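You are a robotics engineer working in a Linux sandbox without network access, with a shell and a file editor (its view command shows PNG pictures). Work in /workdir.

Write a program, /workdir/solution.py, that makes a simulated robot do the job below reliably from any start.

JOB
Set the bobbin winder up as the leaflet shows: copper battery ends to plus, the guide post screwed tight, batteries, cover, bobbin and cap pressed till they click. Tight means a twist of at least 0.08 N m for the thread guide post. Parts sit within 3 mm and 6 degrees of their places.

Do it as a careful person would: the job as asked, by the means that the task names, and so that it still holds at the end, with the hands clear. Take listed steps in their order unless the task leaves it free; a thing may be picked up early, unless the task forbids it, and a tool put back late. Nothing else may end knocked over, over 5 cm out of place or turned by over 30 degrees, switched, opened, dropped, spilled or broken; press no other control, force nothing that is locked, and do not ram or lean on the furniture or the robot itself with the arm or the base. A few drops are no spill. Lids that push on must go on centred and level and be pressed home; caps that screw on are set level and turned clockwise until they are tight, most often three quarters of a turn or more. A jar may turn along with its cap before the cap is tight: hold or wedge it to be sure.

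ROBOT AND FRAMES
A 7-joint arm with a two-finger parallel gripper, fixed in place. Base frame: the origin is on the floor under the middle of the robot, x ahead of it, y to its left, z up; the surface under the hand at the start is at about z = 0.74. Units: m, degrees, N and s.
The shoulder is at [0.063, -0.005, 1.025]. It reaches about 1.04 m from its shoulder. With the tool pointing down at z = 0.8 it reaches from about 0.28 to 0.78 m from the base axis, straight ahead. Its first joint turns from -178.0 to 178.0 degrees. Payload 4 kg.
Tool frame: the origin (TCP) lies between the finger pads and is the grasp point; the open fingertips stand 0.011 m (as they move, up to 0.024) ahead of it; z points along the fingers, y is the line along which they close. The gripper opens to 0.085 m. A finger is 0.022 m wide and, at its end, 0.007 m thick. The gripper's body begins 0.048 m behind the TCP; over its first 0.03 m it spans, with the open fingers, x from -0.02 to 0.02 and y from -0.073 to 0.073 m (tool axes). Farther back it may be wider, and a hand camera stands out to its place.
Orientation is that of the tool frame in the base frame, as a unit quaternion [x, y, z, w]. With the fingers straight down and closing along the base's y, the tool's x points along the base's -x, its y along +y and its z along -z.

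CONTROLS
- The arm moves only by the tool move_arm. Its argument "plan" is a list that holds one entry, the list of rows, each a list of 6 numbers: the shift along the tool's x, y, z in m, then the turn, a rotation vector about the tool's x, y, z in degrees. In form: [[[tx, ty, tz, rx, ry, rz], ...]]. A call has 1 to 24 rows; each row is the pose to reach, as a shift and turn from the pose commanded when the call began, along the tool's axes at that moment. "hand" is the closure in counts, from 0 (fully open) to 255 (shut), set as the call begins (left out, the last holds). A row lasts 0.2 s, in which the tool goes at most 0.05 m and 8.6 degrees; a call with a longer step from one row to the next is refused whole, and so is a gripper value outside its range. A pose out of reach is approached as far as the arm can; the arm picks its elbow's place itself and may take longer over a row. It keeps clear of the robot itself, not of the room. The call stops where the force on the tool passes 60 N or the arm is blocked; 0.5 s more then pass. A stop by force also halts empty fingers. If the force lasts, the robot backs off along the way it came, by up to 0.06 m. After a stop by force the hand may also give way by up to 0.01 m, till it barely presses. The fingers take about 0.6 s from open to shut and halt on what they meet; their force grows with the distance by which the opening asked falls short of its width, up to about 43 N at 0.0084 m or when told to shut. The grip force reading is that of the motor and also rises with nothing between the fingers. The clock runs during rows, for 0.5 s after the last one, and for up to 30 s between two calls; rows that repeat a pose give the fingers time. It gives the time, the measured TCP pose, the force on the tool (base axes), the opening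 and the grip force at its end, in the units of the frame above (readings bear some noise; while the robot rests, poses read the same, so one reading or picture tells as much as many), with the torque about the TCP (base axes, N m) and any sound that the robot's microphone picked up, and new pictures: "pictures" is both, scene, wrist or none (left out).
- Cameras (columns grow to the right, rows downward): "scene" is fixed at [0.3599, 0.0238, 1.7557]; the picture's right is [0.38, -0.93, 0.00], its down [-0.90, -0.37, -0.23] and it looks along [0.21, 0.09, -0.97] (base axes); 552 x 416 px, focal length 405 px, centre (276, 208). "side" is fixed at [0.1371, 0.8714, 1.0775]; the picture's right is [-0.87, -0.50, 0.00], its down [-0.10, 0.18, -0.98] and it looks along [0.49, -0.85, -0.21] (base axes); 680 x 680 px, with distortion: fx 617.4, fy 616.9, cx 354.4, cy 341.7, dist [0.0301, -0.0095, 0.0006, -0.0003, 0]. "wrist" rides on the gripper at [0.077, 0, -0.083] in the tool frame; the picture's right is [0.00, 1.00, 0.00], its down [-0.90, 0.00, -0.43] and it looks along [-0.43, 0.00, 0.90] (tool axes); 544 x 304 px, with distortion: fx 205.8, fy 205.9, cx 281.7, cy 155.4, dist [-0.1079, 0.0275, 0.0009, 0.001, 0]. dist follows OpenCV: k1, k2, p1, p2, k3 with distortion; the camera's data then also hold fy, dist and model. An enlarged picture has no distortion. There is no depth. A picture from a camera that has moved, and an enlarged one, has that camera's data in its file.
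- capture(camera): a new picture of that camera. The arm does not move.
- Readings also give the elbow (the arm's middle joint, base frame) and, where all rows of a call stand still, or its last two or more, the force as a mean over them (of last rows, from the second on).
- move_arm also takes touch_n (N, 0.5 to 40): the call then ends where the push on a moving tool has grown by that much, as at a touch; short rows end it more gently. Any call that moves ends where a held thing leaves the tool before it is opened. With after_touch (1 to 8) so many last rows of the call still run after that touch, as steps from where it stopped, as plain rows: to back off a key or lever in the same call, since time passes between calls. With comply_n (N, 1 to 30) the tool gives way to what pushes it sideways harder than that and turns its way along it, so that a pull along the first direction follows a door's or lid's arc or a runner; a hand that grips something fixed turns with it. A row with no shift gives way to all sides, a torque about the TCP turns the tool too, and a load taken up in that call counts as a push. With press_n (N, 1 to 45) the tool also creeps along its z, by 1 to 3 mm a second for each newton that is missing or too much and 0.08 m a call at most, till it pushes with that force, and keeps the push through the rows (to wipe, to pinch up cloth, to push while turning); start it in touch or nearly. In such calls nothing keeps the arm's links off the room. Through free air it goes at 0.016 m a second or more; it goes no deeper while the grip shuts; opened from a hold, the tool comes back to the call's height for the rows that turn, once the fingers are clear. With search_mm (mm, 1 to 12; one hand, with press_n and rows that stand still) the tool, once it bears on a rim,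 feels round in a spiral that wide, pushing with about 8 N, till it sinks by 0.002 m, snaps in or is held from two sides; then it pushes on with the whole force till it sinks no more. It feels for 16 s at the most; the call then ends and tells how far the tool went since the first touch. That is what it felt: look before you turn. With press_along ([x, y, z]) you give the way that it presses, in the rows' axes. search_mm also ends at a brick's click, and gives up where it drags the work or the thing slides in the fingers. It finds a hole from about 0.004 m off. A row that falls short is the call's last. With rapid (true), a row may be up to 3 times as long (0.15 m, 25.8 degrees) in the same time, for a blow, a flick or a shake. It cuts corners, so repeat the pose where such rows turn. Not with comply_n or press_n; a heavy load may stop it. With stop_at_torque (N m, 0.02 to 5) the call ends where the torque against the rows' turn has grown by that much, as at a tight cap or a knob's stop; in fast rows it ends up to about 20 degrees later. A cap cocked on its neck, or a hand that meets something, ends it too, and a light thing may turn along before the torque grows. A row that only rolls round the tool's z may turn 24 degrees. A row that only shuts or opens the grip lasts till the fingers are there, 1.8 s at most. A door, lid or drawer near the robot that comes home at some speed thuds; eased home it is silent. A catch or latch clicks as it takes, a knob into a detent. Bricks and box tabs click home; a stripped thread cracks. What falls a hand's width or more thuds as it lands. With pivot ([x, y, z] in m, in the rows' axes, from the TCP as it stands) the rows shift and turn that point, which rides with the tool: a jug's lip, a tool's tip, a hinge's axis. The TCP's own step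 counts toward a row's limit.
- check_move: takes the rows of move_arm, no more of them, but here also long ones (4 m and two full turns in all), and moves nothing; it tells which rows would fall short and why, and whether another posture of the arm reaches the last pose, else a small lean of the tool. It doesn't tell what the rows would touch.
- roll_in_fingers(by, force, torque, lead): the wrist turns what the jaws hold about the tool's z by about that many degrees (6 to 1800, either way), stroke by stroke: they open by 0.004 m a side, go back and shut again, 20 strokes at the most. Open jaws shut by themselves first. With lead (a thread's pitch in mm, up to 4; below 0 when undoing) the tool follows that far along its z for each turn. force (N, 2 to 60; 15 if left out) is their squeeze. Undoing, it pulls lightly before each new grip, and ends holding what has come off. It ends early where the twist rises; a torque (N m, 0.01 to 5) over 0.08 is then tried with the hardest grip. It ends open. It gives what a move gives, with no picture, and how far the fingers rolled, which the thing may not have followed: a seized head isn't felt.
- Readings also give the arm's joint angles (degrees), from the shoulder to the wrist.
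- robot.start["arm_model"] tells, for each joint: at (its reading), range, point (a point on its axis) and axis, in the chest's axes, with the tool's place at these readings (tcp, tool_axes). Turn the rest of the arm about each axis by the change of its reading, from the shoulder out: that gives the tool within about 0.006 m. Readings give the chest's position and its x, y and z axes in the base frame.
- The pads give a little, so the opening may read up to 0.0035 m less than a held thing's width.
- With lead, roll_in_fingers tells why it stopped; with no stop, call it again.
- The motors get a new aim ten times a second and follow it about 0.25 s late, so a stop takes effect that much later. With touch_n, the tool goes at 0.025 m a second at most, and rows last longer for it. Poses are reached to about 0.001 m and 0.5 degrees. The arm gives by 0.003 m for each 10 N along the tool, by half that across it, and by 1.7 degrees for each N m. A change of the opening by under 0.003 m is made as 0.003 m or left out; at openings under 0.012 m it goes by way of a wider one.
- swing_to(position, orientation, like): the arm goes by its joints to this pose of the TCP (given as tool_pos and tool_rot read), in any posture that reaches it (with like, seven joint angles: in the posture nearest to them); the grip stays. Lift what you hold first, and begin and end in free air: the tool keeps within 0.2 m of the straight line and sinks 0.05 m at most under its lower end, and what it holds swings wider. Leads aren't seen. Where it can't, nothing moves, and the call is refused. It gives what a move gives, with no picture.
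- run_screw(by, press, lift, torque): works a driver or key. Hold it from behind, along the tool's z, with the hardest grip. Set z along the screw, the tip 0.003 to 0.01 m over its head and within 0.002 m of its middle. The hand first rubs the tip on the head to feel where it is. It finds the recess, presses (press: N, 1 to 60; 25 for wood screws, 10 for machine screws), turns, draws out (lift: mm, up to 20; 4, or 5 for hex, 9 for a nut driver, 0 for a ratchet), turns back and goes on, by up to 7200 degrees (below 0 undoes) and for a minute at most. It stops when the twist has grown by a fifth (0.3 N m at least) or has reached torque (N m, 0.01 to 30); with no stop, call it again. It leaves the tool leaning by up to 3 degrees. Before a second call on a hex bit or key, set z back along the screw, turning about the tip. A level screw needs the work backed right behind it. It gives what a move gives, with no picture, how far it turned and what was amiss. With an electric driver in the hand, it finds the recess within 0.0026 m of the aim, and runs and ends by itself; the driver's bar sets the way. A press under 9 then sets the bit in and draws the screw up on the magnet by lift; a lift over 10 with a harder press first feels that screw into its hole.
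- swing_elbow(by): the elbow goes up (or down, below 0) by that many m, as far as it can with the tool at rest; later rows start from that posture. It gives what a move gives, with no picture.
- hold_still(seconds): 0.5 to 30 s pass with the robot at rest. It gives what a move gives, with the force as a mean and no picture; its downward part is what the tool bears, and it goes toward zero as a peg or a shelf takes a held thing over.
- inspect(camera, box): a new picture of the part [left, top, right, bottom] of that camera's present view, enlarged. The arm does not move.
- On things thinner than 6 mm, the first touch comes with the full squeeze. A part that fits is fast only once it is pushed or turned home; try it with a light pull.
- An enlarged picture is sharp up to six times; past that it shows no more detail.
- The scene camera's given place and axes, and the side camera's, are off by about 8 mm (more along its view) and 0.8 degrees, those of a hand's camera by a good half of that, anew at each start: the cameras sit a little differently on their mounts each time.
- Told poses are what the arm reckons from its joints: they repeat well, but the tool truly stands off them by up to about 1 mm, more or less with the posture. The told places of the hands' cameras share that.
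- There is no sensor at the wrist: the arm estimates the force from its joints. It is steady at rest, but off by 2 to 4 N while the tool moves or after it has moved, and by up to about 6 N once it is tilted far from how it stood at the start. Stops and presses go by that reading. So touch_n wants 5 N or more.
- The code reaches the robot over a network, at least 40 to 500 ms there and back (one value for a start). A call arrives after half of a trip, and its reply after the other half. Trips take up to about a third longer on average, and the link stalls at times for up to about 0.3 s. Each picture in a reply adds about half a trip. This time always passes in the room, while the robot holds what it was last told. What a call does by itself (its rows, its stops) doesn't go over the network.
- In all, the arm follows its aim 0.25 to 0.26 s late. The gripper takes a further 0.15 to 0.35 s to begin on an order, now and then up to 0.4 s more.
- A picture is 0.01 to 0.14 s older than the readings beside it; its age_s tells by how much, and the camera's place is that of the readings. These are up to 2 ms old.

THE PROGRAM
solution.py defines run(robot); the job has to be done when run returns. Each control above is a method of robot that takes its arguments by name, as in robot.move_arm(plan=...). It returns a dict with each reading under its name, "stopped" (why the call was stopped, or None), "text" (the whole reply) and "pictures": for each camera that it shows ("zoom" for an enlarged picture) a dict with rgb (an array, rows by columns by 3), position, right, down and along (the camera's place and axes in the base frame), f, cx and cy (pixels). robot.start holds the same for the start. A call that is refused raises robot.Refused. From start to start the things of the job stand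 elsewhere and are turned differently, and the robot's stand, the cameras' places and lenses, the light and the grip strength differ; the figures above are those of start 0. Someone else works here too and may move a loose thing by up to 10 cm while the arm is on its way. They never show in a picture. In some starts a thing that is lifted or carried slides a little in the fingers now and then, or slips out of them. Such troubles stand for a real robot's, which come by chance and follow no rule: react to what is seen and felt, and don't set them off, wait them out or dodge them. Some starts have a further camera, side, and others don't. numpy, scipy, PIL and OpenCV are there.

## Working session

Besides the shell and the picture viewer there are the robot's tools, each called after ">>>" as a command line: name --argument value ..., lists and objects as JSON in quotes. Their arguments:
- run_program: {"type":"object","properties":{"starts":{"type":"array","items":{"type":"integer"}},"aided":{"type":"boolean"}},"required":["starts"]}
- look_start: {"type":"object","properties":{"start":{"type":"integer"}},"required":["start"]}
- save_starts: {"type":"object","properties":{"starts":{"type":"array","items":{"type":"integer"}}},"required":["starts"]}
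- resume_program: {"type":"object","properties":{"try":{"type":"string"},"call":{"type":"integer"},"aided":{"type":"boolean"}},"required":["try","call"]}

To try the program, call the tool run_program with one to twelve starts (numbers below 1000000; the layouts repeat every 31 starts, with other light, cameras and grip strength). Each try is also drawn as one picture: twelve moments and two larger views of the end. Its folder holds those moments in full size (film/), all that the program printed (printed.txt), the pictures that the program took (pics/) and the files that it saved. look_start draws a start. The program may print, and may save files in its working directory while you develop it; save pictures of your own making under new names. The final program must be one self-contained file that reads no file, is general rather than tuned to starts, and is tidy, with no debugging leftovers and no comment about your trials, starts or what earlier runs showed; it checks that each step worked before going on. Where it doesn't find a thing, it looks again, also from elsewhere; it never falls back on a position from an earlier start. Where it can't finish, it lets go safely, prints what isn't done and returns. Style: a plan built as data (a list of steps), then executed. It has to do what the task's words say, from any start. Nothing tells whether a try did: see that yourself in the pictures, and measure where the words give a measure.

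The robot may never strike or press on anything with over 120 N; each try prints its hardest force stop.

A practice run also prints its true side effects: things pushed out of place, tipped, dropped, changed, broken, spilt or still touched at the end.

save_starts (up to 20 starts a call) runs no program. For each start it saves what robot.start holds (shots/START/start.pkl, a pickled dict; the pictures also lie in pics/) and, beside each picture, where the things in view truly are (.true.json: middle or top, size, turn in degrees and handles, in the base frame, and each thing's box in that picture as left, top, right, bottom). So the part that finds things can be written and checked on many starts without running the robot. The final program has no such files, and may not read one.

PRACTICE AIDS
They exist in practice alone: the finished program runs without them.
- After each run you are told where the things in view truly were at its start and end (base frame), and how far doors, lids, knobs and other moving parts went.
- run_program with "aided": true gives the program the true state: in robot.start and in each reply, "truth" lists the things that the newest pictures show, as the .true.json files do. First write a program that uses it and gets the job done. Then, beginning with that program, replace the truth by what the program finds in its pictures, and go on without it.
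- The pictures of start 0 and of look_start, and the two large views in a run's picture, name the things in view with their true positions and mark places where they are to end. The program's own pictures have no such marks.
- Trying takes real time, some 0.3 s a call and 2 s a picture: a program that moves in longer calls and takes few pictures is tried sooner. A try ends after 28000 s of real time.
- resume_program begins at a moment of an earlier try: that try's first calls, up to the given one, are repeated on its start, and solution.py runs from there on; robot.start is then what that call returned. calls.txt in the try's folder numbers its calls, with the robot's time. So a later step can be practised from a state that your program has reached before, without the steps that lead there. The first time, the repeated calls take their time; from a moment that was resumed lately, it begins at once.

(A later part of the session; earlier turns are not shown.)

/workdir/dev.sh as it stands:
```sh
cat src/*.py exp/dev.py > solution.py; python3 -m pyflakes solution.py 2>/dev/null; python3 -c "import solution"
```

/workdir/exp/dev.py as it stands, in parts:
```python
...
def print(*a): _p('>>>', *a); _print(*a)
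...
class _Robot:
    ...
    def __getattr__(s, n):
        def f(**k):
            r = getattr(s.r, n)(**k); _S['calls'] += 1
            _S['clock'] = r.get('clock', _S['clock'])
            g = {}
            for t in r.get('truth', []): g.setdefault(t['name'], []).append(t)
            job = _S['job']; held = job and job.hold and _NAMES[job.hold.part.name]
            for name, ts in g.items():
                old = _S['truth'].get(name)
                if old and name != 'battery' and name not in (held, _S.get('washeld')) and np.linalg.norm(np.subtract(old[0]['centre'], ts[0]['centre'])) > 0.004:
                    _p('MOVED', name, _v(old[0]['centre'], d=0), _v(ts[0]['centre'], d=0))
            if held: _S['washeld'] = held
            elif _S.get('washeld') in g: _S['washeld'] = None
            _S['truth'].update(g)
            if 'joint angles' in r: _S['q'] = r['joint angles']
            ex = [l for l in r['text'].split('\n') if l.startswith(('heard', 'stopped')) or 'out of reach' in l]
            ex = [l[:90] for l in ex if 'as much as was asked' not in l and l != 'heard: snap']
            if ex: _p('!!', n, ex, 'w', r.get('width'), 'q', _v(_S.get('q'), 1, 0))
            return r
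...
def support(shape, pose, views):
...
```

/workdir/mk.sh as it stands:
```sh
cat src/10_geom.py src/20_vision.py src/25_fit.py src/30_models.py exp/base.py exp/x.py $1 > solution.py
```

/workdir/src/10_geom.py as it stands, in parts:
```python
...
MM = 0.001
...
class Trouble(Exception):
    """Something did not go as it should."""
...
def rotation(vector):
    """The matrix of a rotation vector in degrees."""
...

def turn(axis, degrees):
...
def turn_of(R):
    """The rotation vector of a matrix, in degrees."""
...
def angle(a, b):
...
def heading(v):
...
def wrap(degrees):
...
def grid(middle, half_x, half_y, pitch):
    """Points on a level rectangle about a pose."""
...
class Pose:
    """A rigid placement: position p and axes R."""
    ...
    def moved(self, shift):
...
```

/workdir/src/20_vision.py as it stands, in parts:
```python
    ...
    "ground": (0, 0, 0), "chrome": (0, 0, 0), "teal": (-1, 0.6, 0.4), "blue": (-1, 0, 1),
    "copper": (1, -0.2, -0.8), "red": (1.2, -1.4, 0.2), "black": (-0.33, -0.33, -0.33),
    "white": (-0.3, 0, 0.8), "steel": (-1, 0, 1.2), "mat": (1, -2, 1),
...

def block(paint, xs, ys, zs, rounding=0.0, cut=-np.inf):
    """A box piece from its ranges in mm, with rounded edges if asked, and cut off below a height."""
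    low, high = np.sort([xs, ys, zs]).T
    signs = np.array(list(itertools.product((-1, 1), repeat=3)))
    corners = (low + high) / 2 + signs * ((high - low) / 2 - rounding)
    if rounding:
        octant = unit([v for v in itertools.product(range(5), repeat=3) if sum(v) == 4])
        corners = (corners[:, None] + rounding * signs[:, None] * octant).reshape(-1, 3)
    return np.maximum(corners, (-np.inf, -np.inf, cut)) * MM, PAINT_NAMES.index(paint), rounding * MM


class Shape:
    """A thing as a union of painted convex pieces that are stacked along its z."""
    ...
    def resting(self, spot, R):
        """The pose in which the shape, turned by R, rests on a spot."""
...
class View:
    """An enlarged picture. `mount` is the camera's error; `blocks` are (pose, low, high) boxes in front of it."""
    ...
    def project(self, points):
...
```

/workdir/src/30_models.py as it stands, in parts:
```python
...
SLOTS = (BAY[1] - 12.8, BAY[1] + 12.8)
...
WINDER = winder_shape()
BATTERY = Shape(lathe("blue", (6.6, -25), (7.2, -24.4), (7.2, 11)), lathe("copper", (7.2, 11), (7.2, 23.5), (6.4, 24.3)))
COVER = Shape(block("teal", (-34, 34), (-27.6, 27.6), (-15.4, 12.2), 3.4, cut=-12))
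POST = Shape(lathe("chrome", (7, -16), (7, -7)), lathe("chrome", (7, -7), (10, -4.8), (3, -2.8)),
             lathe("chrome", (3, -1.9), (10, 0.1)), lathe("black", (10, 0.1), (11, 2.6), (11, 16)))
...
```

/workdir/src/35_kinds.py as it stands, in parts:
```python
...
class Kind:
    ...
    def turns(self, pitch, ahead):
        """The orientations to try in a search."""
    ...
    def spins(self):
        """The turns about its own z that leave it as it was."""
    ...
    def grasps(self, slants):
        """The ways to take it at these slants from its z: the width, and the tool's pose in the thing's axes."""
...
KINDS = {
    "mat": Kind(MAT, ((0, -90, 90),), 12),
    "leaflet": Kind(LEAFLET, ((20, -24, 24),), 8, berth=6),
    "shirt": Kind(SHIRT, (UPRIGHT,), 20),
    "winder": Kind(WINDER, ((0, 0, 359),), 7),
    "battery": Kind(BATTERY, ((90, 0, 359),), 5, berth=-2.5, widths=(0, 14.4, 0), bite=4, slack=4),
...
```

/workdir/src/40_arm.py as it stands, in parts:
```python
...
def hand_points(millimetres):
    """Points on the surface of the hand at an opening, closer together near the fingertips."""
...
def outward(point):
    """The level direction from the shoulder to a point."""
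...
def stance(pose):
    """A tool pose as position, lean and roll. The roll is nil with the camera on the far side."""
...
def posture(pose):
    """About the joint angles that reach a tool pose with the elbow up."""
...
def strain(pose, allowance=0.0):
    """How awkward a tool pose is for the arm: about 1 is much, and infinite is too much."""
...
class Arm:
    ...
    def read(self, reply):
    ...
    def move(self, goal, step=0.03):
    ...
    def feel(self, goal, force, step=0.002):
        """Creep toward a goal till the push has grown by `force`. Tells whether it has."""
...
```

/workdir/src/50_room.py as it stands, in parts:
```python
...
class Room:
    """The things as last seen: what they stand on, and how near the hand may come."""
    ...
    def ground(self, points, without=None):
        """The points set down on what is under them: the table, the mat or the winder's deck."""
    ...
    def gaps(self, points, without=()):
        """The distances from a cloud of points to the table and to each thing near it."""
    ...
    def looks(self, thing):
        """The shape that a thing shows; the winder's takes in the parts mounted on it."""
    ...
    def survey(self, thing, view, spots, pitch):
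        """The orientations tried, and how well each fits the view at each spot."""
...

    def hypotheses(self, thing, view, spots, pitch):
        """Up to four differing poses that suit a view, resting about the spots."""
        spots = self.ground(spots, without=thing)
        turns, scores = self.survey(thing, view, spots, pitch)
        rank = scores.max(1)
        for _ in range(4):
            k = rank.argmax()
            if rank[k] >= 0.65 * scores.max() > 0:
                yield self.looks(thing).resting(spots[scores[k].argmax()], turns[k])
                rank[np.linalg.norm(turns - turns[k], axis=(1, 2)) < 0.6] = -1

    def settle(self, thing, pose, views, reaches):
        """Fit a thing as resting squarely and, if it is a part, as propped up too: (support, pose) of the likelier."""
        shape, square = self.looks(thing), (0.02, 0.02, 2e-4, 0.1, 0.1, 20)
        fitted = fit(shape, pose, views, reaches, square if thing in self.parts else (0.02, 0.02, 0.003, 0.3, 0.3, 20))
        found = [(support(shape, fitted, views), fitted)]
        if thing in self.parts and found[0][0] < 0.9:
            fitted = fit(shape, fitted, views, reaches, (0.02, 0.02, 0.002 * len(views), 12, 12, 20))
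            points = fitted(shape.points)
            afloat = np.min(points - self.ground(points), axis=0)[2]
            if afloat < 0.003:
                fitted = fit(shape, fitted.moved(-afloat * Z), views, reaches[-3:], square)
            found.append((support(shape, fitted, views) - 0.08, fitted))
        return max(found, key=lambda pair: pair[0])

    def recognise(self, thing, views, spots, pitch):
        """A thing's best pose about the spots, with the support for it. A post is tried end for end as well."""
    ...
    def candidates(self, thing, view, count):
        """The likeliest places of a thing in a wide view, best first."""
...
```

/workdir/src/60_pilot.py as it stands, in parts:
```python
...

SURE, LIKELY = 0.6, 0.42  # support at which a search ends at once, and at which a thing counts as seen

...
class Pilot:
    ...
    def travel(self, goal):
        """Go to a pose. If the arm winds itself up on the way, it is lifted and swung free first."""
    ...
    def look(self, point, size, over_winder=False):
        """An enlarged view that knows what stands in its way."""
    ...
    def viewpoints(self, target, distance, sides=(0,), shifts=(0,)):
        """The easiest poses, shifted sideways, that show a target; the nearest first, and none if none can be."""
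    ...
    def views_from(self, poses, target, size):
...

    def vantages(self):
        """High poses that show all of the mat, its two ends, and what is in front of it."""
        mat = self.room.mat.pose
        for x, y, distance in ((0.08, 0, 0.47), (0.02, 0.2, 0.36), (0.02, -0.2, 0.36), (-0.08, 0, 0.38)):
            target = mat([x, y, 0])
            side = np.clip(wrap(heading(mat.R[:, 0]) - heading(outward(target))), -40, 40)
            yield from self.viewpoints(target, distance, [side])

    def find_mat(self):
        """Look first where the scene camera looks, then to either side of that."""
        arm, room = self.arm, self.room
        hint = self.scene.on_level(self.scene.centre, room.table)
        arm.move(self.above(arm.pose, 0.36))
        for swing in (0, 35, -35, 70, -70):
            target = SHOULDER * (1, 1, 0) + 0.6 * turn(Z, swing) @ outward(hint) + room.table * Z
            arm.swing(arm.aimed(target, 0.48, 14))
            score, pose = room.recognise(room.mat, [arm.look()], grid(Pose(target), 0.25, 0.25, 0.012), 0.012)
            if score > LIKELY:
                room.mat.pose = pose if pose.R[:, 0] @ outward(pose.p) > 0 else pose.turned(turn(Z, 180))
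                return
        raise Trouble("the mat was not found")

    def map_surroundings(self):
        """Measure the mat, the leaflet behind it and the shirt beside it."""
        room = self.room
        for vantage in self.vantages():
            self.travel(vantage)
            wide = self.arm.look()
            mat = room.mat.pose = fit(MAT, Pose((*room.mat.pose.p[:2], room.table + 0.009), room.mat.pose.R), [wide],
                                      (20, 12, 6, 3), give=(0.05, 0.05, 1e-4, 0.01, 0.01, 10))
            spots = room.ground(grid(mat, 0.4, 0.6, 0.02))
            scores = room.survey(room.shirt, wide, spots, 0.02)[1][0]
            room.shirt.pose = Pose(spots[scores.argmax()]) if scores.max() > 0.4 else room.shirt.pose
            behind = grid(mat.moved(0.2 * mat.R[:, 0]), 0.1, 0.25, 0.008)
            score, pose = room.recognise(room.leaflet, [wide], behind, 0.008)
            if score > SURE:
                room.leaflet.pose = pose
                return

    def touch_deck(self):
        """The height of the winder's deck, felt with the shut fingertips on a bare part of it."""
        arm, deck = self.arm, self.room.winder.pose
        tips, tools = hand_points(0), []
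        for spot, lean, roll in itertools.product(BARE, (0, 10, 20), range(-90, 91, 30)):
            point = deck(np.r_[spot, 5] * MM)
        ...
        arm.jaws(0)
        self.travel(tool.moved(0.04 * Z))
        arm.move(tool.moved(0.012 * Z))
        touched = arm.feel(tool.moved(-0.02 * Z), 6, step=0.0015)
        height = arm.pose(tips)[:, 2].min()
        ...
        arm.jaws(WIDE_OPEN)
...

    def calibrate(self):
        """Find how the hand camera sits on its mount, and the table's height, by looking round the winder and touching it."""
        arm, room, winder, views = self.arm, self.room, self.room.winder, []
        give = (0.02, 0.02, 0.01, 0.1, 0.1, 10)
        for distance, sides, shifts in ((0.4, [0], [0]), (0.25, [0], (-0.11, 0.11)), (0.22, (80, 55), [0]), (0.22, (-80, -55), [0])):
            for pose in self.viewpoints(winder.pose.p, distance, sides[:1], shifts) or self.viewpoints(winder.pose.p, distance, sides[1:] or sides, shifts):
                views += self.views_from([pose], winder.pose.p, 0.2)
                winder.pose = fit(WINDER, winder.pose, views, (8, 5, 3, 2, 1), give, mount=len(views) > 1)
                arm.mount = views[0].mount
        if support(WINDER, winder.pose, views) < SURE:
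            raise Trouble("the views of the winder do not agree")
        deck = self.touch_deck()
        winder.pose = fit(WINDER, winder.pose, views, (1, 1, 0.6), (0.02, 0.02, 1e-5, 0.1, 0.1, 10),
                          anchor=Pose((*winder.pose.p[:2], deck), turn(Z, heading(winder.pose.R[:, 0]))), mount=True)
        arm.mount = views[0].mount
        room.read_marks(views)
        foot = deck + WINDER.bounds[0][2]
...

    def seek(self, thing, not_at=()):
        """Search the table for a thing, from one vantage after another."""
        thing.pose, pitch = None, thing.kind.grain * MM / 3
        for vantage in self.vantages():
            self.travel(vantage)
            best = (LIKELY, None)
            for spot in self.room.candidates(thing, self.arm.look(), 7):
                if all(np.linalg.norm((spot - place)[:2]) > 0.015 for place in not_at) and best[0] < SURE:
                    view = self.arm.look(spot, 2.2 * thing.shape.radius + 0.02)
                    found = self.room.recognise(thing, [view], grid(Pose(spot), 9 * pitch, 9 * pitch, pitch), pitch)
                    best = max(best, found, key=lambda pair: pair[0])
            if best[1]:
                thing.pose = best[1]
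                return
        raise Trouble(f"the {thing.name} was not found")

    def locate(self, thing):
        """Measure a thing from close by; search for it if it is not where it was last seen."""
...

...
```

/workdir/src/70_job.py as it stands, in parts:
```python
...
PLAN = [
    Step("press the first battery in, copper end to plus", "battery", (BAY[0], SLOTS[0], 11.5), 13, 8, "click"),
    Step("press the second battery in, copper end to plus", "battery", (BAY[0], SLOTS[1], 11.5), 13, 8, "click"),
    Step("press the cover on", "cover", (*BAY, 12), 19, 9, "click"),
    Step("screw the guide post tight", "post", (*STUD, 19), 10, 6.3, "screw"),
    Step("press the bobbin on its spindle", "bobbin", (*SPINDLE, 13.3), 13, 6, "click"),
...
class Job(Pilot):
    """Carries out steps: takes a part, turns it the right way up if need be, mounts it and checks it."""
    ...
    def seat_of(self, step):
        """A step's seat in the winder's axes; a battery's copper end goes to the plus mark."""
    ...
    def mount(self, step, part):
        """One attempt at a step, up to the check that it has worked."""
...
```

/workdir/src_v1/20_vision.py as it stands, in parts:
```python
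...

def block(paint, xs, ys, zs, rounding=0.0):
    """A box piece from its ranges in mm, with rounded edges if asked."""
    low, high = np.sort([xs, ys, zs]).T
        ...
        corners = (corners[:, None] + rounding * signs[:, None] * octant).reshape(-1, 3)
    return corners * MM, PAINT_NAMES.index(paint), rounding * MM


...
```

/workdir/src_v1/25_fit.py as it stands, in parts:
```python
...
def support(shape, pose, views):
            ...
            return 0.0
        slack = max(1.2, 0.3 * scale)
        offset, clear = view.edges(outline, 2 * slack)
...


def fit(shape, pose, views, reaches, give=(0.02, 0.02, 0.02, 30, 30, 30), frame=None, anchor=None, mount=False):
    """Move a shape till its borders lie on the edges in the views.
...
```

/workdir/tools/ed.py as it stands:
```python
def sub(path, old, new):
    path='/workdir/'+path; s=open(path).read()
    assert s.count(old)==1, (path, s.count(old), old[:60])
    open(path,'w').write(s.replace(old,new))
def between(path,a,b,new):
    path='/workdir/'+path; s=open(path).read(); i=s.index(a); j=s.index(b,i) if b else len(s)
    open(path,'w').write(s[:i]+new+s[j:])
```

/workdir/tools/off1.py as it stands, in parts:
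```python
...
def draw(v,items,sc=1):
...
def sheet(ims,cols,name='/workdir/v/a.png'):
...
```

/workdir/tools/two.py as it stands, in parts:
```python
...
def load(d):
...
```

```bash
cd /workdir && grep -E "leaflet|survey|seek" runs/018_start63/dev.txt | head -12| cut -c1-130;  grep -E "leaflet|survey|seek winder" runs/018_start69/dev.txt | head | cut -c1-130; cat > tools/plan.py <<'E'
import sys,glob,pickle,time
exec(''.join(open(f).read() for f in sorted(glob.glob('/workdir/src/*.py'))))
np.set_printoptions(precision=3,suppress=True,linewidth=200)
def run_dir(r): return sorted(glob.glob(f'/workdir/runs/*{r}' if '_' in str(r) else f'/workdir/runs/*_start{r}'))[-1]
def P(t): return None if t is None else Pose(*t)
def restore(d):
    r=Room([st.part for st in PLAN]); r.table=d['table']; r.vacated=d.get('vacated',[]); r.plus={y:1 for y in SLOTS}
    for t,(p,s) in zip((r.mat,r.leaflet,r.shirt,r.winder,*r.parts),d['things']): t.pose,t.seat=P(p),P(s)
    return r
def job(d):
    j=Job.__new__(Job); j.room=restore(d); j.hold=None; return j
def rooms(r): return pickle.load(open(run_dir(r)+'/rooms.pkl','rb'))
def unpack(v): return View(dict(v,rgb=cv2.imdecode(v['png'],1)),P(v['mount']),[(P(p),a,b) for p,a,b in v['blocks']])
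def vis(r): return pickle.load(open(run_dir(r)+'/vis.pkl','rb'))
E
python3 - <<'E'
exec(open('/workdir/tools/plan.py').read())
for s in (63,69):
    d=rooms(s)[0]; j=job(d); st=PLAN[0]
    seat=j.room.winder.pose@j.seat_of(st)
    for w,g in KINDS['battery'].grasps([90]):
        for sp in KINDS['battery'].spins():
            t=seat@sp@g
            if angle(t.axis,-Z)<3: print(s,stance(t),strain(t),strain(t.moved(.08*Z),1),np.array(posture(t)),j.room.gaps(t(hand_points(18)),(j.room.parts[0],))*1000)
E
```

```text
11#5 recognise leaflet 0.65 (859 291 739) t20 az1  
12#8 seek winder 88 (662 170 778) t0 az-90 err(-4.9 0.3 -13.4) tt0 
46#26 recognise leaflet 0.65 (864 289 739) t20 az1  
47#35 seek cover 11 15 19 49 39 9 23 (682 108 791) t0 az180 err(144.2 117.2 34.4) tt8 
50#38 seek spool 80 (823 307 761) t0 az17 err(0.1 0.2 0.5) tt0 
52#41 seek battery 85 (662 -20 757) t90 az-90 err(-0.6 -0.1 0.6) tt9 
54#44 seek battery 76 (613 -20 757) t90 az-90 err(-0.5 0.4 0.6) tt9 
56#47 seek post 77 (530 131 751) t90 az-87 err(-0.4 0.4 0.4) tt90 
60#50 seek cap 88 (570 221 757) t0 az7 err(-0.7 0.2 0.4) tt0 
62#53 seek bobbin 96 (526 323 745) t0 az1 err(-1.1 1.0 -0.7) tt0 
62#53 survey shirt (886 -271 740) t0 az0 [13s]
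12#5 recognise leaflet 0.66 (825 296 739) t20 az-2  
14#8 seek winder 87 (691 168 777) t0 az132 err(0.2 0.4 -13.6) tt0 
54#26 recognise leaflet 0.68 (830 296 740) t20 az-2  
81#54 survey shirt (842 -274 741) t0 az0 [13s]
63 [   0.656    0.122    0.811    0.036    0.043 -101.651] 0.29067616661935813 0.29067616661935813 [  11.548   53.071    0.      67.042    0.      59.923 -101.651] [ 46.54    4.1   -11.664]
63 [ 0.656  0.122  0.811  0.036  0.043 78.349] 0.1144422560257797 0.1144422560257797 [11.548 53.071  0.    67.042  0.    59.923 78.349] [ 46.54    4.1   -11.664]
69 [  0.672   0.212   0.811  -0.058  -0.039 113.379] 0.43496314013245385 0.43496314013245385 [ 19.112  58.525   0.     54.771   0.     66.686 113.379] [ 46.505   4.1   -11.687]
69 [  0.672   0.212   0.811  -0.058  -0.039 -66.621] 0.06567296580762684 0.06567296580762684 [ 19.112  58.525   0.     54.771   0.     66.686 -66.621] [ 46.505   4.1   -11.687]
```

```bash
cd /workdir && python3 - <<'E'
exec(open('/workdir/tools/off1.py').read())
import json
ims=[]
for s in (63,69):
    fs=[f for f in sorted(glob.glob(f'runs/018_start{s}/pics/*_zoom.json')) if json.load(open(f))['f']<260]
    print([f[-13:-10] for f in fs][:12])
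    for f in (fs[3:5] if s==63 else fs[4:6]): ims.append(cv2.imread(f[:-5]+'.png'))
fs=sorted(glob.glob(f'runs/018_start69/pics/*_zoom.json'))[4:10]
a=np.hstack([ims[0],ims[2]]); b=[cv2.resize(cv2.imread(f[:-5]+'.png'),(362,203),interpolation=cv2.INTER_AREA) for f in fs]
b=np.vstack([np.hstack(b[:3]),np.hstack(b[3:])])
cv2.imwrite('v/a.jpg',np.vstack([a[:,:1086],b]))
E
grep -E "post" runs/018_start65/dev.txt | cut -c1-150 | head -24
```

```text
['004', '006', '008', '032', '035', '044', '047', '051', '054', '058', '061']
['004', '006', '008', '034', '036', '046', '050', '053', '057', '061', '065']
78#60 seek post 67 (498 245 760) t90 az47 err(3.5 -2.3 0.2) tt90 
239#169 recognise post 0.76 (496 246 760) t90 az47 err(0.5 -0.8 0.1) tt90 
239#169 way_for post via mat (509 260 776) t35 r17 slant55 w22/33 
244#172 confirm post True 0.70 (-0.5 -0.1 -0.0) 0.4 
273#191 recognise post 0.23 (662 -101 770) t175 az61 err(-1.2 -1.2 5.5) tt0 
277#200 seek post 38 45 34 33 30 47 81 (663 -100 765) t0 az8 err(0.5 0.2 0.2) tt0 [4s]
287#204 recognise post 0.23 (662 -101 769) t174 az59 err(-1.1 -1.2 4.4) tt0 
291#213 seek post 44 39 35 30 24 34 30 (819 248 751) t90 az179 err(155.8 347.6 -13.8) tt0 [4s]
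301#217 recognise post 0.24 (796 242 751) t90 az87 err(132.8 342.5 -13.8) tt0 
312#230 seek post 39 32 23 26 23 31 26 47 62 (378 121 757) t115 az28 err(-285.2 221.3 -8.1) tt0 [7s]
320#234 recognise post 0.15 (373 135 757) t115 az98 err(-290.3 234.8 -8.1) tt0 
320#234 >>> screw the guide post tight: the post was not found
326#244 seek post 37 32 44 29 37 31 22 (819 248 751) t90 az179 err(155.7 347.6 -13.8) tt0 [5s]
336#248 recognise post 0.24 (799 273 751) t90 az-95 err(135.6 372.6 -13.7) tt0 
340#257 seek post 38 44 33 33 34 22 33 (819 247 751) t90 az179 err(155.7 347.3 -13.8) tt0 [5s]
350#261 recognise post 0.25 (798 272 751) t90 az-95 err(134.9 371.9 -13.8) tt0 
354#266 seek post 40 34 78 (663 -100 765) t0 az-6 err(0.1 0.3 0.2) tt0 
362#270 recognise post 0.24 (663 -101 774) t177 az39 err(-0.5 -0.6 9.0) tt0 
366#278 seek post 38 32 43 33 31 21 (377 77 751) t90 az-91 err(-285.9 176.9 -13.8) tt0 [4s]
376#282 recognise post 0.20 (361 60 757) t115 az175 err(-301.9 159.5 -8.1) tt0 
376#282 >>> screw the guide post tight: the post was not found
382#291 seek post 39 44 26 35 39 79 (663 -100 765) t0 az-6 err(0.3 0.1 0.2) tt0 [4s]
391#295 recognise post 0.24 (662 -101 769) t174 az61 err(-1.2 -1.3 4.3) tt0 
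395#304 seek post 39 45 34 34 27 32 81 (663 -100 765) t0 az-172 err(0.4 -0.0 0.2) tt0 [5s]
```

View /workdir/v/a.jpg

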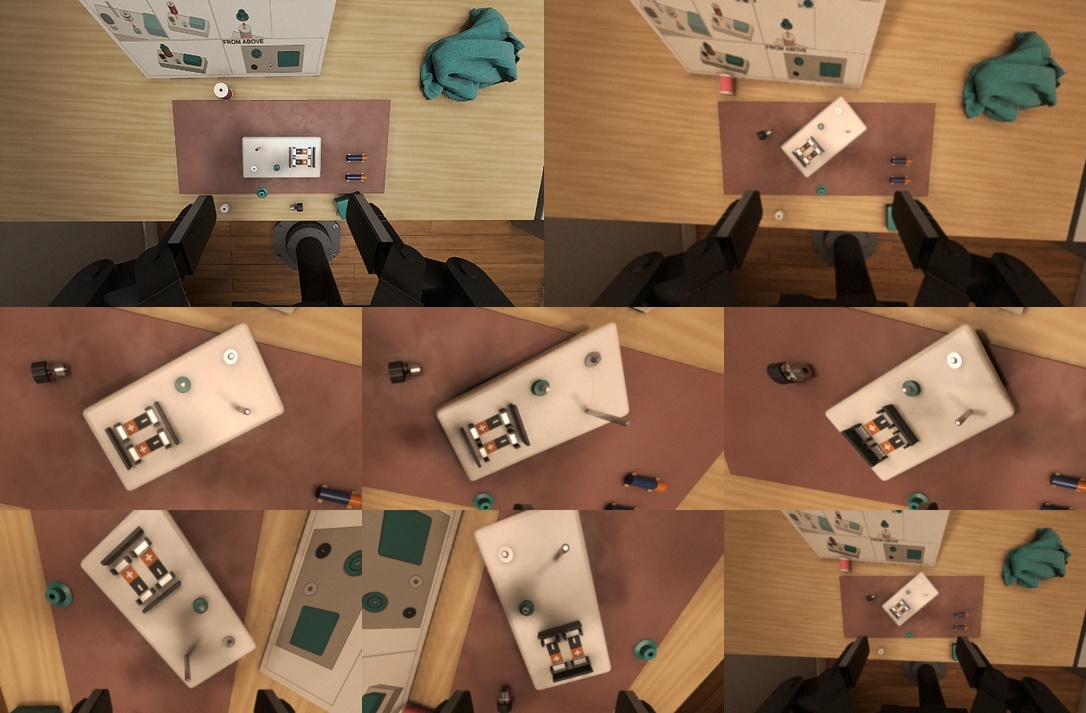

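```bash
cd /workdir && python3 - <<'E'
exec(open('/workdir/tools/plan.py').read())
import json
def load(d):
    out=[]
    for f in sorted(glob.glob(d+'/pics/*_zoom.json'))[:12]:
        j=json.load(open(f)); j['rgb']=cv2.imread(f[:-5]+'.png')[...,::-1]; out.append(j)
    return out
Pq=load(run_dir(69))[4:9]
pose=Pose((.691,.168,.777),turn(Z,132)); views=[]; mount=Pose()
for j in Pq:
    views.append(View(j,mount)); pose=fit(WINDER,pose,views,(8,5,3,2,1),(0.02,0.02,0.01,.1,.1,10),mount=len(views)>1); mount=views[0].mount
    print(np.array(j['position']),round(angle(np.array(j['along']),-Z)),pose.p*1000,angle(pose.axis,Z),mount.p*1000,turn_of(mount.R),[round(support(WINDER,pose,[v]),2) for v in views])
pose=fit(WINDER,pose,views,(1,1,.6),(0.02,0.02,1e-5,.1,.1,10),anchor=Pose((*pose.p[:2],.7797),turn(Z,heading(pose.R[:,0]))),mount=True); mount=views[0].mount
print(pose.p*1000,mount.p*1000,turn_of(mount.R),[round(support(WINDER,pose,[v]),2) for v in views])
d=[v for v in vis(65) if v['call']==191][0]; r=restore(d['room']); views=[unpack(v) for v in d['views']]; th=r.parts[3]; th.pose=None
spots=r.ground(d['spots']); turns,sc=r.survey(th,views[0],spots,d['pitch'])
o=np.argsort(-sc.max(1))[:6]; print([(round(angle(turns[k][:,2],Z)),round(sc[k].max(),2)) for k in o], sc[0].max())
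for h in r.hypotheses(th,views[0],d['spots'],d['pitch']): print(h.p,angle(h.axis,Z), support(POST,h,views))
h=POST.resting(spots[sc[0].argmax()],np.eye(3)); print(h.p, r.settle(th,h,views,np.array([2,1.3,.7,.4,.25])*4/3)[0])
exec(open('/workdir/tools/off1.py').read().split('np.set_printoptions')[1].split('\n',1)[1])
sheet([draw(v,[(POST,Pose((.663,-.1,.7652)))])[:,120:420] for v in views],2)
E
```

```text
[0.711 0.175 1.177] 15 [691.218 168.34  777.744] 0.02970085518033803 [0. 0. 0.] [0. 0. 0.] [0.87]
[0.709 0.289 1.022] 24 [697.836 169.675 777.286] 0.10357464971380702 [-0.048 -6.599 -0.942] [ 0.012  0.146 -0.41 ] [0.87, 0.85]
[0.765 0.075 1.023] 23 [698.815 170.209 780.593] 0.11885912648159397 [ 0.159 -6.613 -4.361] [ 0.039  0.03  -0.182] [0.87, 0.85, 0.85]
[0.693 0.213 0.997] 23 [698.754 169.257 780.231] 0.12446438716265841 [ 1.059 -6.562 -3.964] [ 0.018  0.031 -0.183] [0.87, 0.85, 0.85, 0.34]
[0.717 0.132 0.996] 24 [696.783 168.942 781.529] 0.164151095108382 [ 0.707 -3.74  -4.311] [ 0.109  0.053 -0.178] [0.87, 0.85, 0.84, 0.32, 0.29]
[696.598 168.971 779.7  ] [ 0.715 -4.732 -2.649] [ 0.01   0.038 -0.188] [0.87, 0.84, 0.85, 0.32, 0.29]
[(180, np.float64(0.5)), (90, np.float64(0.38)), (115, np.float64(0.38)), (90, np.float64(0.38)), (90, np.float64(0.38)), (90, np.float64(0.38))] 0.3670843799209665
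[ 0.662 -0.101  0.765] 180.0 0.14964336542145426
[ 0.663 -0.088  0.76 ] 90.0 0.046610287475783156
[ 0.666 -0.097  0.766] 115.0 0.06787946715060703
[ 0.671 -0.091  0.76 ] 90.0 0.09090420615651235
[ 0.663 -0.1    0.765] 0.5333232416668385
```

View /workdir/v/a.png

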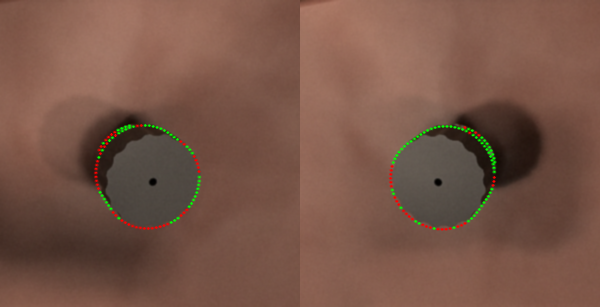

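```bash
cd /workdir && python3 - <<'E'
import sys; sys.path.insert(0,'/workdir/tools')
from ed import *
sub('src/20_vision.py','"black": (-0.33, -0.33, -0.33)','"black": (-1.1, 0, 0.2)')
p='src/60_pilot.py'
between(p,"    def calibrate(self","        room.read_marks",'''    def calibrate(self):
        """Find how the hand camera sits on its mount, and the table's height, by viewing and touching the winder."""
        arm, room, winder, views = self.arm, self.room, self.room.winder, []
        middle = winder.pose.p
        for poses in (self.viewpoints(middle, 0.4), self.viewpoints(middle, 0.25, shifts=(-0.11, 0.11)),
                      *(self.viewpoints(middle, 0.22, [side]) or self.viewpoints(middle, 0.27, [side / 2]) for side in (80, -80))):
            views += self.views_from(poses, middle, 0.2)
        winder.pose = fit(WINDER, winder.pose, views, (22, 16, 11, 7, 4, 2, 1), (0.02, 0.02, 3e-4, 0.1, 0.1, 10), mount=True)
        if support(WINDER, winder.pose, views) < SURE:
            raise Trouble("the views of the winder do not agree")
        deck = self.touch_deck()
        winder.pose = fit(WINDER, winder.pose, views, (1, 3, 2, 1, 0.6), (0.02, 0.02, 1e-5, 0.02, 0.02, 10),
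                          anchor=Pose((*winder.pose.p[:2], deck), turn(Z, heading(winder.pose.R[:, 0]))), mount=True)
        arm.mount = views[0].mount
''')
between(p,"    def vantages(self","    def find_mat(",'''    def vantages(self, places=((-0.02, 0, 0.46), (0, 0.2, 0.36), (0, -0.2, 0.36), (0.14, 0, 0.47), (-0.12, 0, 0.38))):
        """High poses that show the mat, its ends, and what is behind and before it, from (x, y, distance)."""
        mat = self.room.mat.pose
        for x, y, distance in places:
            target = mat([x, y, 0])
            side = np.clip(wrap(heading(mat.R[:, 0]) - heading(outward(target))), -40, 40)
            yield from self.viewpoints(target, distance, [side])

''')
sub(p,"        for vantage in self.vantages():\n            self.travel(vantage)\n            wide","        for vantage in self.vantages(((0.1, 0, 0.47), (0.18, 0.1, 0.42), (0.18, -0.1, 0.42))):\n            self.travel(vantage)\n            wide")
sub(p,"            if score > SURE:\n                room.leaflet.pose","            if score > LIKELY:\n                room.leaflet.pose")
between(p,"    def seek(self","    def locate(",'''    def seek(self, thing, not_at=()):
        """Search the table for a thing, from one vantage after another."""
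        thing.pose, pitch, best = None, thing.kind.grain * MM / 3, (LIKELY, None)
        for vantage in self.vantages():
            self.travel(vantage)
            for spot in self.room.candidates(thing, self.arm.look(), 6):
                if all(np.linalg.norm((spot - place)[:2]) > 0.02 for place in not_at) and best[0] < SURE:
                    view = self.arm.look(spot, 2.2 * thing.shape.radius + 0.02)
                    found = self.room.recognise(thing, [view], grid(Pose(spot), 9 * pitch, 9 * pitch, pitch), pitch)
                    best = max(best, found, key=lambda pair: pair[0])
            if best[0] >= SURE:
                break
        thing.pose = best[1]
        if not thing.pose:
            raise Trouble(f"the {thing.name} was not found")

''')
sub(p,"SURE, LIKELY = 0.6, 0.42","SURE, LIKELY = 0.65, 0.42")
p='src/50_room.py'
between(p,"    def hypotheses(self","    def settle(",'''    def hypotheses(self, thing, view, spots, pitch):
        """Differing poses that suit a view, resting about the spots: the best few, and the best of each tilt."""
        spots = self.ground(spots, without=thing)
        turns, scores = self.survey(thing, view, spots, pitch)
        rank, taken = scores.max(1), []
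        for k in np.argsort(-rank):
            new_tilt = all(abs(turns[k, 2, 2] - R[2, 2]) > 0.01 for R in taken)
            new_turn = all(np.linalg.norm(turns[k] - R) > 0.6 for R in taken) and len(taken) < 4
            if rank[k] >= 0.55 * rank.max() > 0 and (new_tilt or new_turn):
                taken.append(turns[k])
                yield self.looks(thing).resting(spots[scores[k].argmax()], turns[k])

''')
E
cat > tools/ev.py <<'E'
# offline evaluation of two-view recognition
exec(open('/workdir/tools/plan.py').read())
exec(open('/workdir/tools/off1.py').read().split('np.set_printoptions')[1].split('\n',1)[1])
def evaluate(runs,names=None,show=False,quiet=False):
    ims=[]; stats={}
    for s in runs:
        seen=set()
        for d in vis(s):
            if names and d['name'] not in names or not d['truth']: continue
            t=min(d['truth'],key=lambda t:np.linalg.norm(t['centre']-d['got'][1][0]))
            key=(d['name'],tuple(np.round(t['centre'],2)))
            if key in seen or np.linalg.norm((t['centre']-d['spots'].mean(0))[:2])>0.025: continue
            seen.add(key)
            r=restore(d['room']); views=[unpack(v) for v in d['views']]
            th=r.winder if d['name']=='winder' else next(p for p in r.parts if p.name==d['name'] and not p.seat)
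            t0=time.time(); sc,p=r.recognise(th,views,d['spots'],d['pitch'])
            e=(p.p-t['centre'])*1000; tilt=angle(p.axis,Z)
            te=0 if d['name']=='battery' else min(abs(tilt-t['tilt']),abs(180-tilt-t['tilt']) if d['name'] in('spool','bobbin') else 999)
            stats.setdefault(d['name'],[]).append(sc)
            bad=sc<0.6 or np.abs(e).max()>2 or te>4
            if bad or not quiet: print(s,d['call'],d['name'],f"{sc:.2f} (was {d['got'][0]:.2f})",e.round(1),f"t{tilt:.0f}/{t['tilt']} {time.time()-t0:.1f}s")
            if show and (bad or not quiet): ims.append(cv2.resize(draw(views[0],[(r.looks(th),p)])[:,100:444],None,fx=.85,fy=.85,interpolation=cv2.INTER_AREA))
    print({k:(len(v),round(min(v),2),round(float(np.mean(v)),2)) for k,v in stats.items()})
    if ims: sheet(ims[:15],min(5,len(ims)))
E
python3 - <<'E'
exec(open('/workdir/tools/ev.py').read())
import json
rng=np.random.default_rng(0)
for s,W in ((62,(.651,.1,93)),(63,(.667,.17,-90)),(69,(.691,.168,132))):
    Pq=[]
    for f in sorted(glob.glob(run_dir(s)+'/pics/*_zoom.json'))[4:9]:
        j=json.load(open(f)); j['rgb']=cv2.imread(f[:-5]+'.png')[...,::-1]; Pq.append(j)
    out=[]
    for k in range(8):
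        m=Pose(rng.normal(0,.003,3)*(k>0),rotation(rng.normal(0,.4,3)*(k>0)))
        views=[View(j,m) for j in Pq]
        pose=fit(WINDER,Pose((W[0],W[1],.779),turn(Z,W[2])),views[:1],(12,8,5,3,2,1),(0.02,0.02,.003,.3,.3,10))
        pose=fit(WINDER,pose,views,(22,16,11,7,4,2,1),(0.02,0.02,3e-4,.1,.1,10),mount=True); z=pose.p[2]
        pose=fit(WINDER,pose,views,(1,3,2,1,.6),(0.02,0.02,1e-5,.02,.02,10),anchor=Pose((*pose.p[:2],.7795),turn(Z,heading(pose.R[:,0]))),mount=True)
        out.append(f"{support(WINDER,pose,views):.2f}({(pose.p[0]-W[0])*1000:.1f},{(pose.p[1]-W[1])*1000:.1f},{z*1000-779:.0f})")
    print(s,*out)
evaluate([62,65],show=True,quiet=True)
E
```

```text
62 0.84(-0.6,0.6,4) 0.84(-0.6,0.6,6) 0.84(-0.6,0.6,7) 0.84(-0.6,0.6,5) 0.84(-0.6,0.6,6) 0.84(-0.6,0.6,4) 0.84(-0.6,0.6,1) 0.84(-0.6,0.6,4)
63 0.84(-0.4,-0.0,-1) 0.84(-0.4,-0.0,-2) 0.84(-0.4,-0.0,-6) 0.84(-0.4,-0.0,-1) 0.84(-0.4,-0.0,-6) 0.84(-0.4,-0.0,0) 0.84(-0.4,-0.0,-2) 0.84(-0.4,-0.0,2)
69 0.86(-0.2,1.2,-1) 0.86(-0.2,1.2,-4) 0.86(-0.2,1.2,1) 0.86(-0.2,1.2,-6) 0.86(-0.2,1.2,-1) 0.86(-0.2,1.2,1) 0.86(-0.2,1.2,-0) 0.86(-0.2,1.2,-1)
62 120 cover 0.55 (was 0.55) [-0.6  0.3  0.6] t0/0 0.1s
65 142 cover 0.51 (was 0.51) [ 0.9 -0.4  0.7] t9/8 0.1s
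{'battery': (5, 0.67, 0.77), 'cover': (2, 0.51, 0.53), 'post': (4, 0.69, 0.76), 'bobbin': (3, 0.69, 0.78), 'spool': (5, 0.75, 0.81), 'cap': (2, 0.95, 0.95)}
```

```bash
cd /workdir && python3 - <<'E'
exec(open('/workdir/tools/ev.py').read())
D=[d for s in (62,65) for d in vis(s) if d['name']=='cover']
V=[([unpack(v) for v in d['views']],P(d['got'][1])) for d in D]
def mk(p): return Shape(block("teal",(-p[0],p[0]),(-p[1],p[1]),(-12-p[4],p[2]),p[3],cut=-12))
def sc(p):
    sh=mk(p); return np.mean([support(sh,fit(sh,pose,v,(2,1,.5),(0.02,.02,1e-5,.05,.05,10)),v) for v,pose in V])
p=np.array([34,27.6,12.2,3.4,3.4]); best=sc(p)
for st in (1,.5,.25):
    for it in range(3):
        for i in range(5):
            for d in (st,-st):
                q=p.copy(); q[i]+=d
                if q[3]<=0 or q[4]<0: continue
                s=sc(q)
                if s>best: p,best=q,s
print(p,best)
sh=mk(p); sheet([draw(v[0],[(S,fit(S,pose,v,(2,1,.5),(0.02,.02,1e-5,.05,.05,10)))])[:,100:444] for v,pose in V for S in (COVER,sh)],4)
E
```

```text
[33.5  27.1  13.2   3.4   0.15] 0.6279425536532556
```

View /workdir/v/a.png

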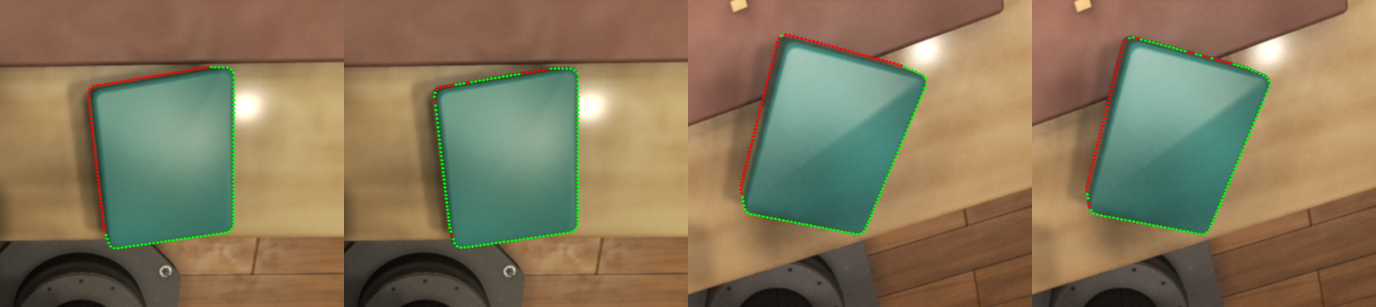

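```bash
cd /workdir && python3 - <<'E'
exec(open('/workdir/tools/ev.py').read())
D=[d for s in (62,65) for d in vis(s) if d['name']=='cover']
ims=[]
for d in D:
    v=unpack(d['views'][0]); pose=P(d['got'][1])
    im=np.clip(v.rgb[...,::-1]*1.5,0,255).astype(np.uint8)
    sh=Shape(block("teal",(-34,34),(-27.5,27.5),(-12,12)))
    pose=fit(COVER,pose,[unpack(x) for x in d['views']],(2,1,.5),(0.02,.02,1e-5,.05,.05,10))
    px=v.project(pose(sh.points))[0]; c=px[np.argmin(px.sum(1))]
    x0,y0=int(c[0]-25),max(0,int(c[1]-25)); crop=cv2.resize(im[y0:y0+80,x0:x0+100],None,fx=5,fy=5,interpolation=cv2.INTER_CUBIC)
    for a in range(8):
        for b in range(a):
            if bin(a^b).count('1')==1:
                for t in np.linspace(0,1,30): cv2.circle(crop,tuple((((px[a]*t+px[b]*(1-t))-(x0,y0)+.5)*5).astype(int)),1,(0,255,255),-1)
    ims.append(crop)
sheet(ims,2)
E
```

```text
(no output)
```

View /workdir/v/a.png

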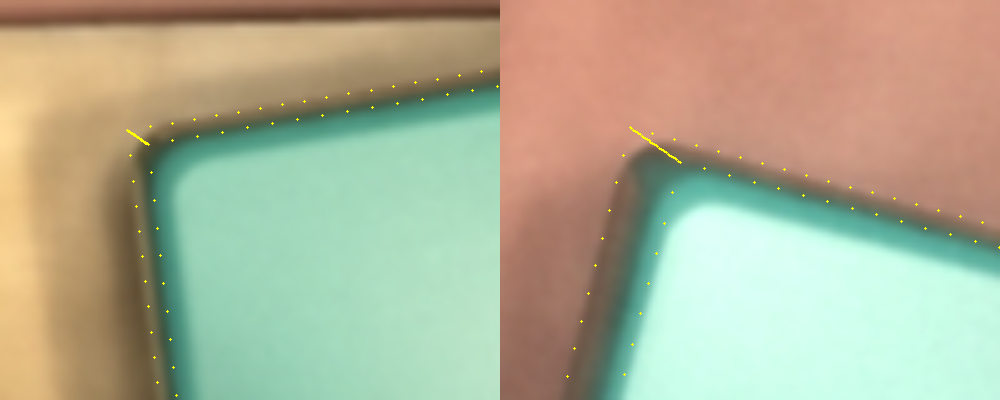

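```bash
cd /workdir && python3 - <<'E'
import sys; sys.path.insert(0,'/workdir/tools')
from ed import *
p='src/20_vision.py'
sub(p,'''def block(paint, xs, ys, zs, rounding=0.0, cut=-np.inf):
    """A box piece from its ranges in mm, with rounded edges if asked, and cut off below a height."""''','''def block(paint, xs, ys, zs, rounding=0.0):
    """A box piece from its ranges in mm, with rounded edges if asked."""''')
sub(p,"    return np.maximum(corners, (-np.inf, -np.inf, cut)) * MM,","    return corners * MM,")
sub('src/30_models.py','(-34, 34), (-27.6, 27.6), (-15.4, 12.2), 3.4, cut=-12))','(-33.7, 33.7), (-27.3, 27.3), (-12, 12.6), 3.4))')
sub('src/25_fit.py','slack = max(1.2, 0.3 * scale)','slack = max(1.2, (0.22 + 7 * min(shape.radius, 0.06)) * scale)')
p='src/60_pilot.py'
sub(p,"arm.move(tool.moved(0.012 * Z))\n        touched = arm.feel(tool.moved(-0.02 * Z), 6, step=0.0015)","arm.move(tool.moved(0.018 * Z))\n        touched = arm.feel(tool.moved(-0.028 * Z), 6)")
sub('exp/dev.py',"if 'as much as was asked' not in l and l != 'heard: snap']","if 'as much as was asked' not in l and l != 'heard: snap' and n != 'swing_elbow' and 'the twist at' not in l]")
E
python3 - <<'E'
exec(open('/workdir/tools/ev.py').read())
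evaluate([62,65],quiet=True)
E
sh dev.sh; grep -B6 -A1 -E ">>> (press the second|put the spool)" runs/018_start65/dev.txt | cut -c1-140
```

```text
62 120 cover 0.56 (was 0.55) [-0.4  0.4  1.5] t1/0 0.1s
65 142 cover 0.56 (was 0.51) [ 0.7 -0.1  0.1] t8/8 0.1s
{'battery': (5, 0.69, 0.79), 'cover': (2, 0.56, 0.56), 'post': (4, 0.74, 0.79), 'bobbin': (3, 0.69, 0.78), 'spool': (5, 0.78, 0.83), 'cap': (2, 0.96, 0.96)}
116#86 feel 14N touch home(0.2 -0.2 -0.8) SNAP 
122#92 height_over_seat battery 0.73 True off(-0.3 -0.0 -0.1) err(0.9 -1.1 0.3) tt8 
126#96 recognise battery 0.79 (514 -120 756) t90 az-90 err(0.9 0.1 0.3) tt9 
126#96 way_for battery direct (514 -120 776) t0 r-75 slant90 w14/25 
132#99 confirm battery True 0.92 (-0.3 -0.4 -0.0) -0.1 
138#104 pick 0.92 d(-0.1 -0.1 -0.2) 0.1 w14.4 
143#107 >>> press the second battery in, copper end to plus: the battery has shifted in the fingers
154#110 feel 6N touch goal(-0.0 -0.4 8.1) 
--
595#387 feel 14N touch home(1.1 1.1 2.6) SNAP 
601#393 height_over_seat bobbin 0.84 True off(0.0 -0.1 0.7) err(1.0 -0.6 0.1) tt0 
606#397 recognise spool 0.82 (534 382 756) t90 az80 err(0.8 -0.7 0.9) tt90 
606#397 way_for spool via mat (532 399 773) t29 r36 slant65 w31/42 
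610#400 confirm spool True 0.65 (-0.1 0.3 -0.0) -0.4 
611#401 MOVED winding spool (534 383 755) (615 429 755)
617#404 >>> put the spool on its pin: the spool was not gripped as planned
623#409 recognise spool 0.05 (551 361 756) t90 az92 err(-64.3 -68.0 1.2) tt90 
```

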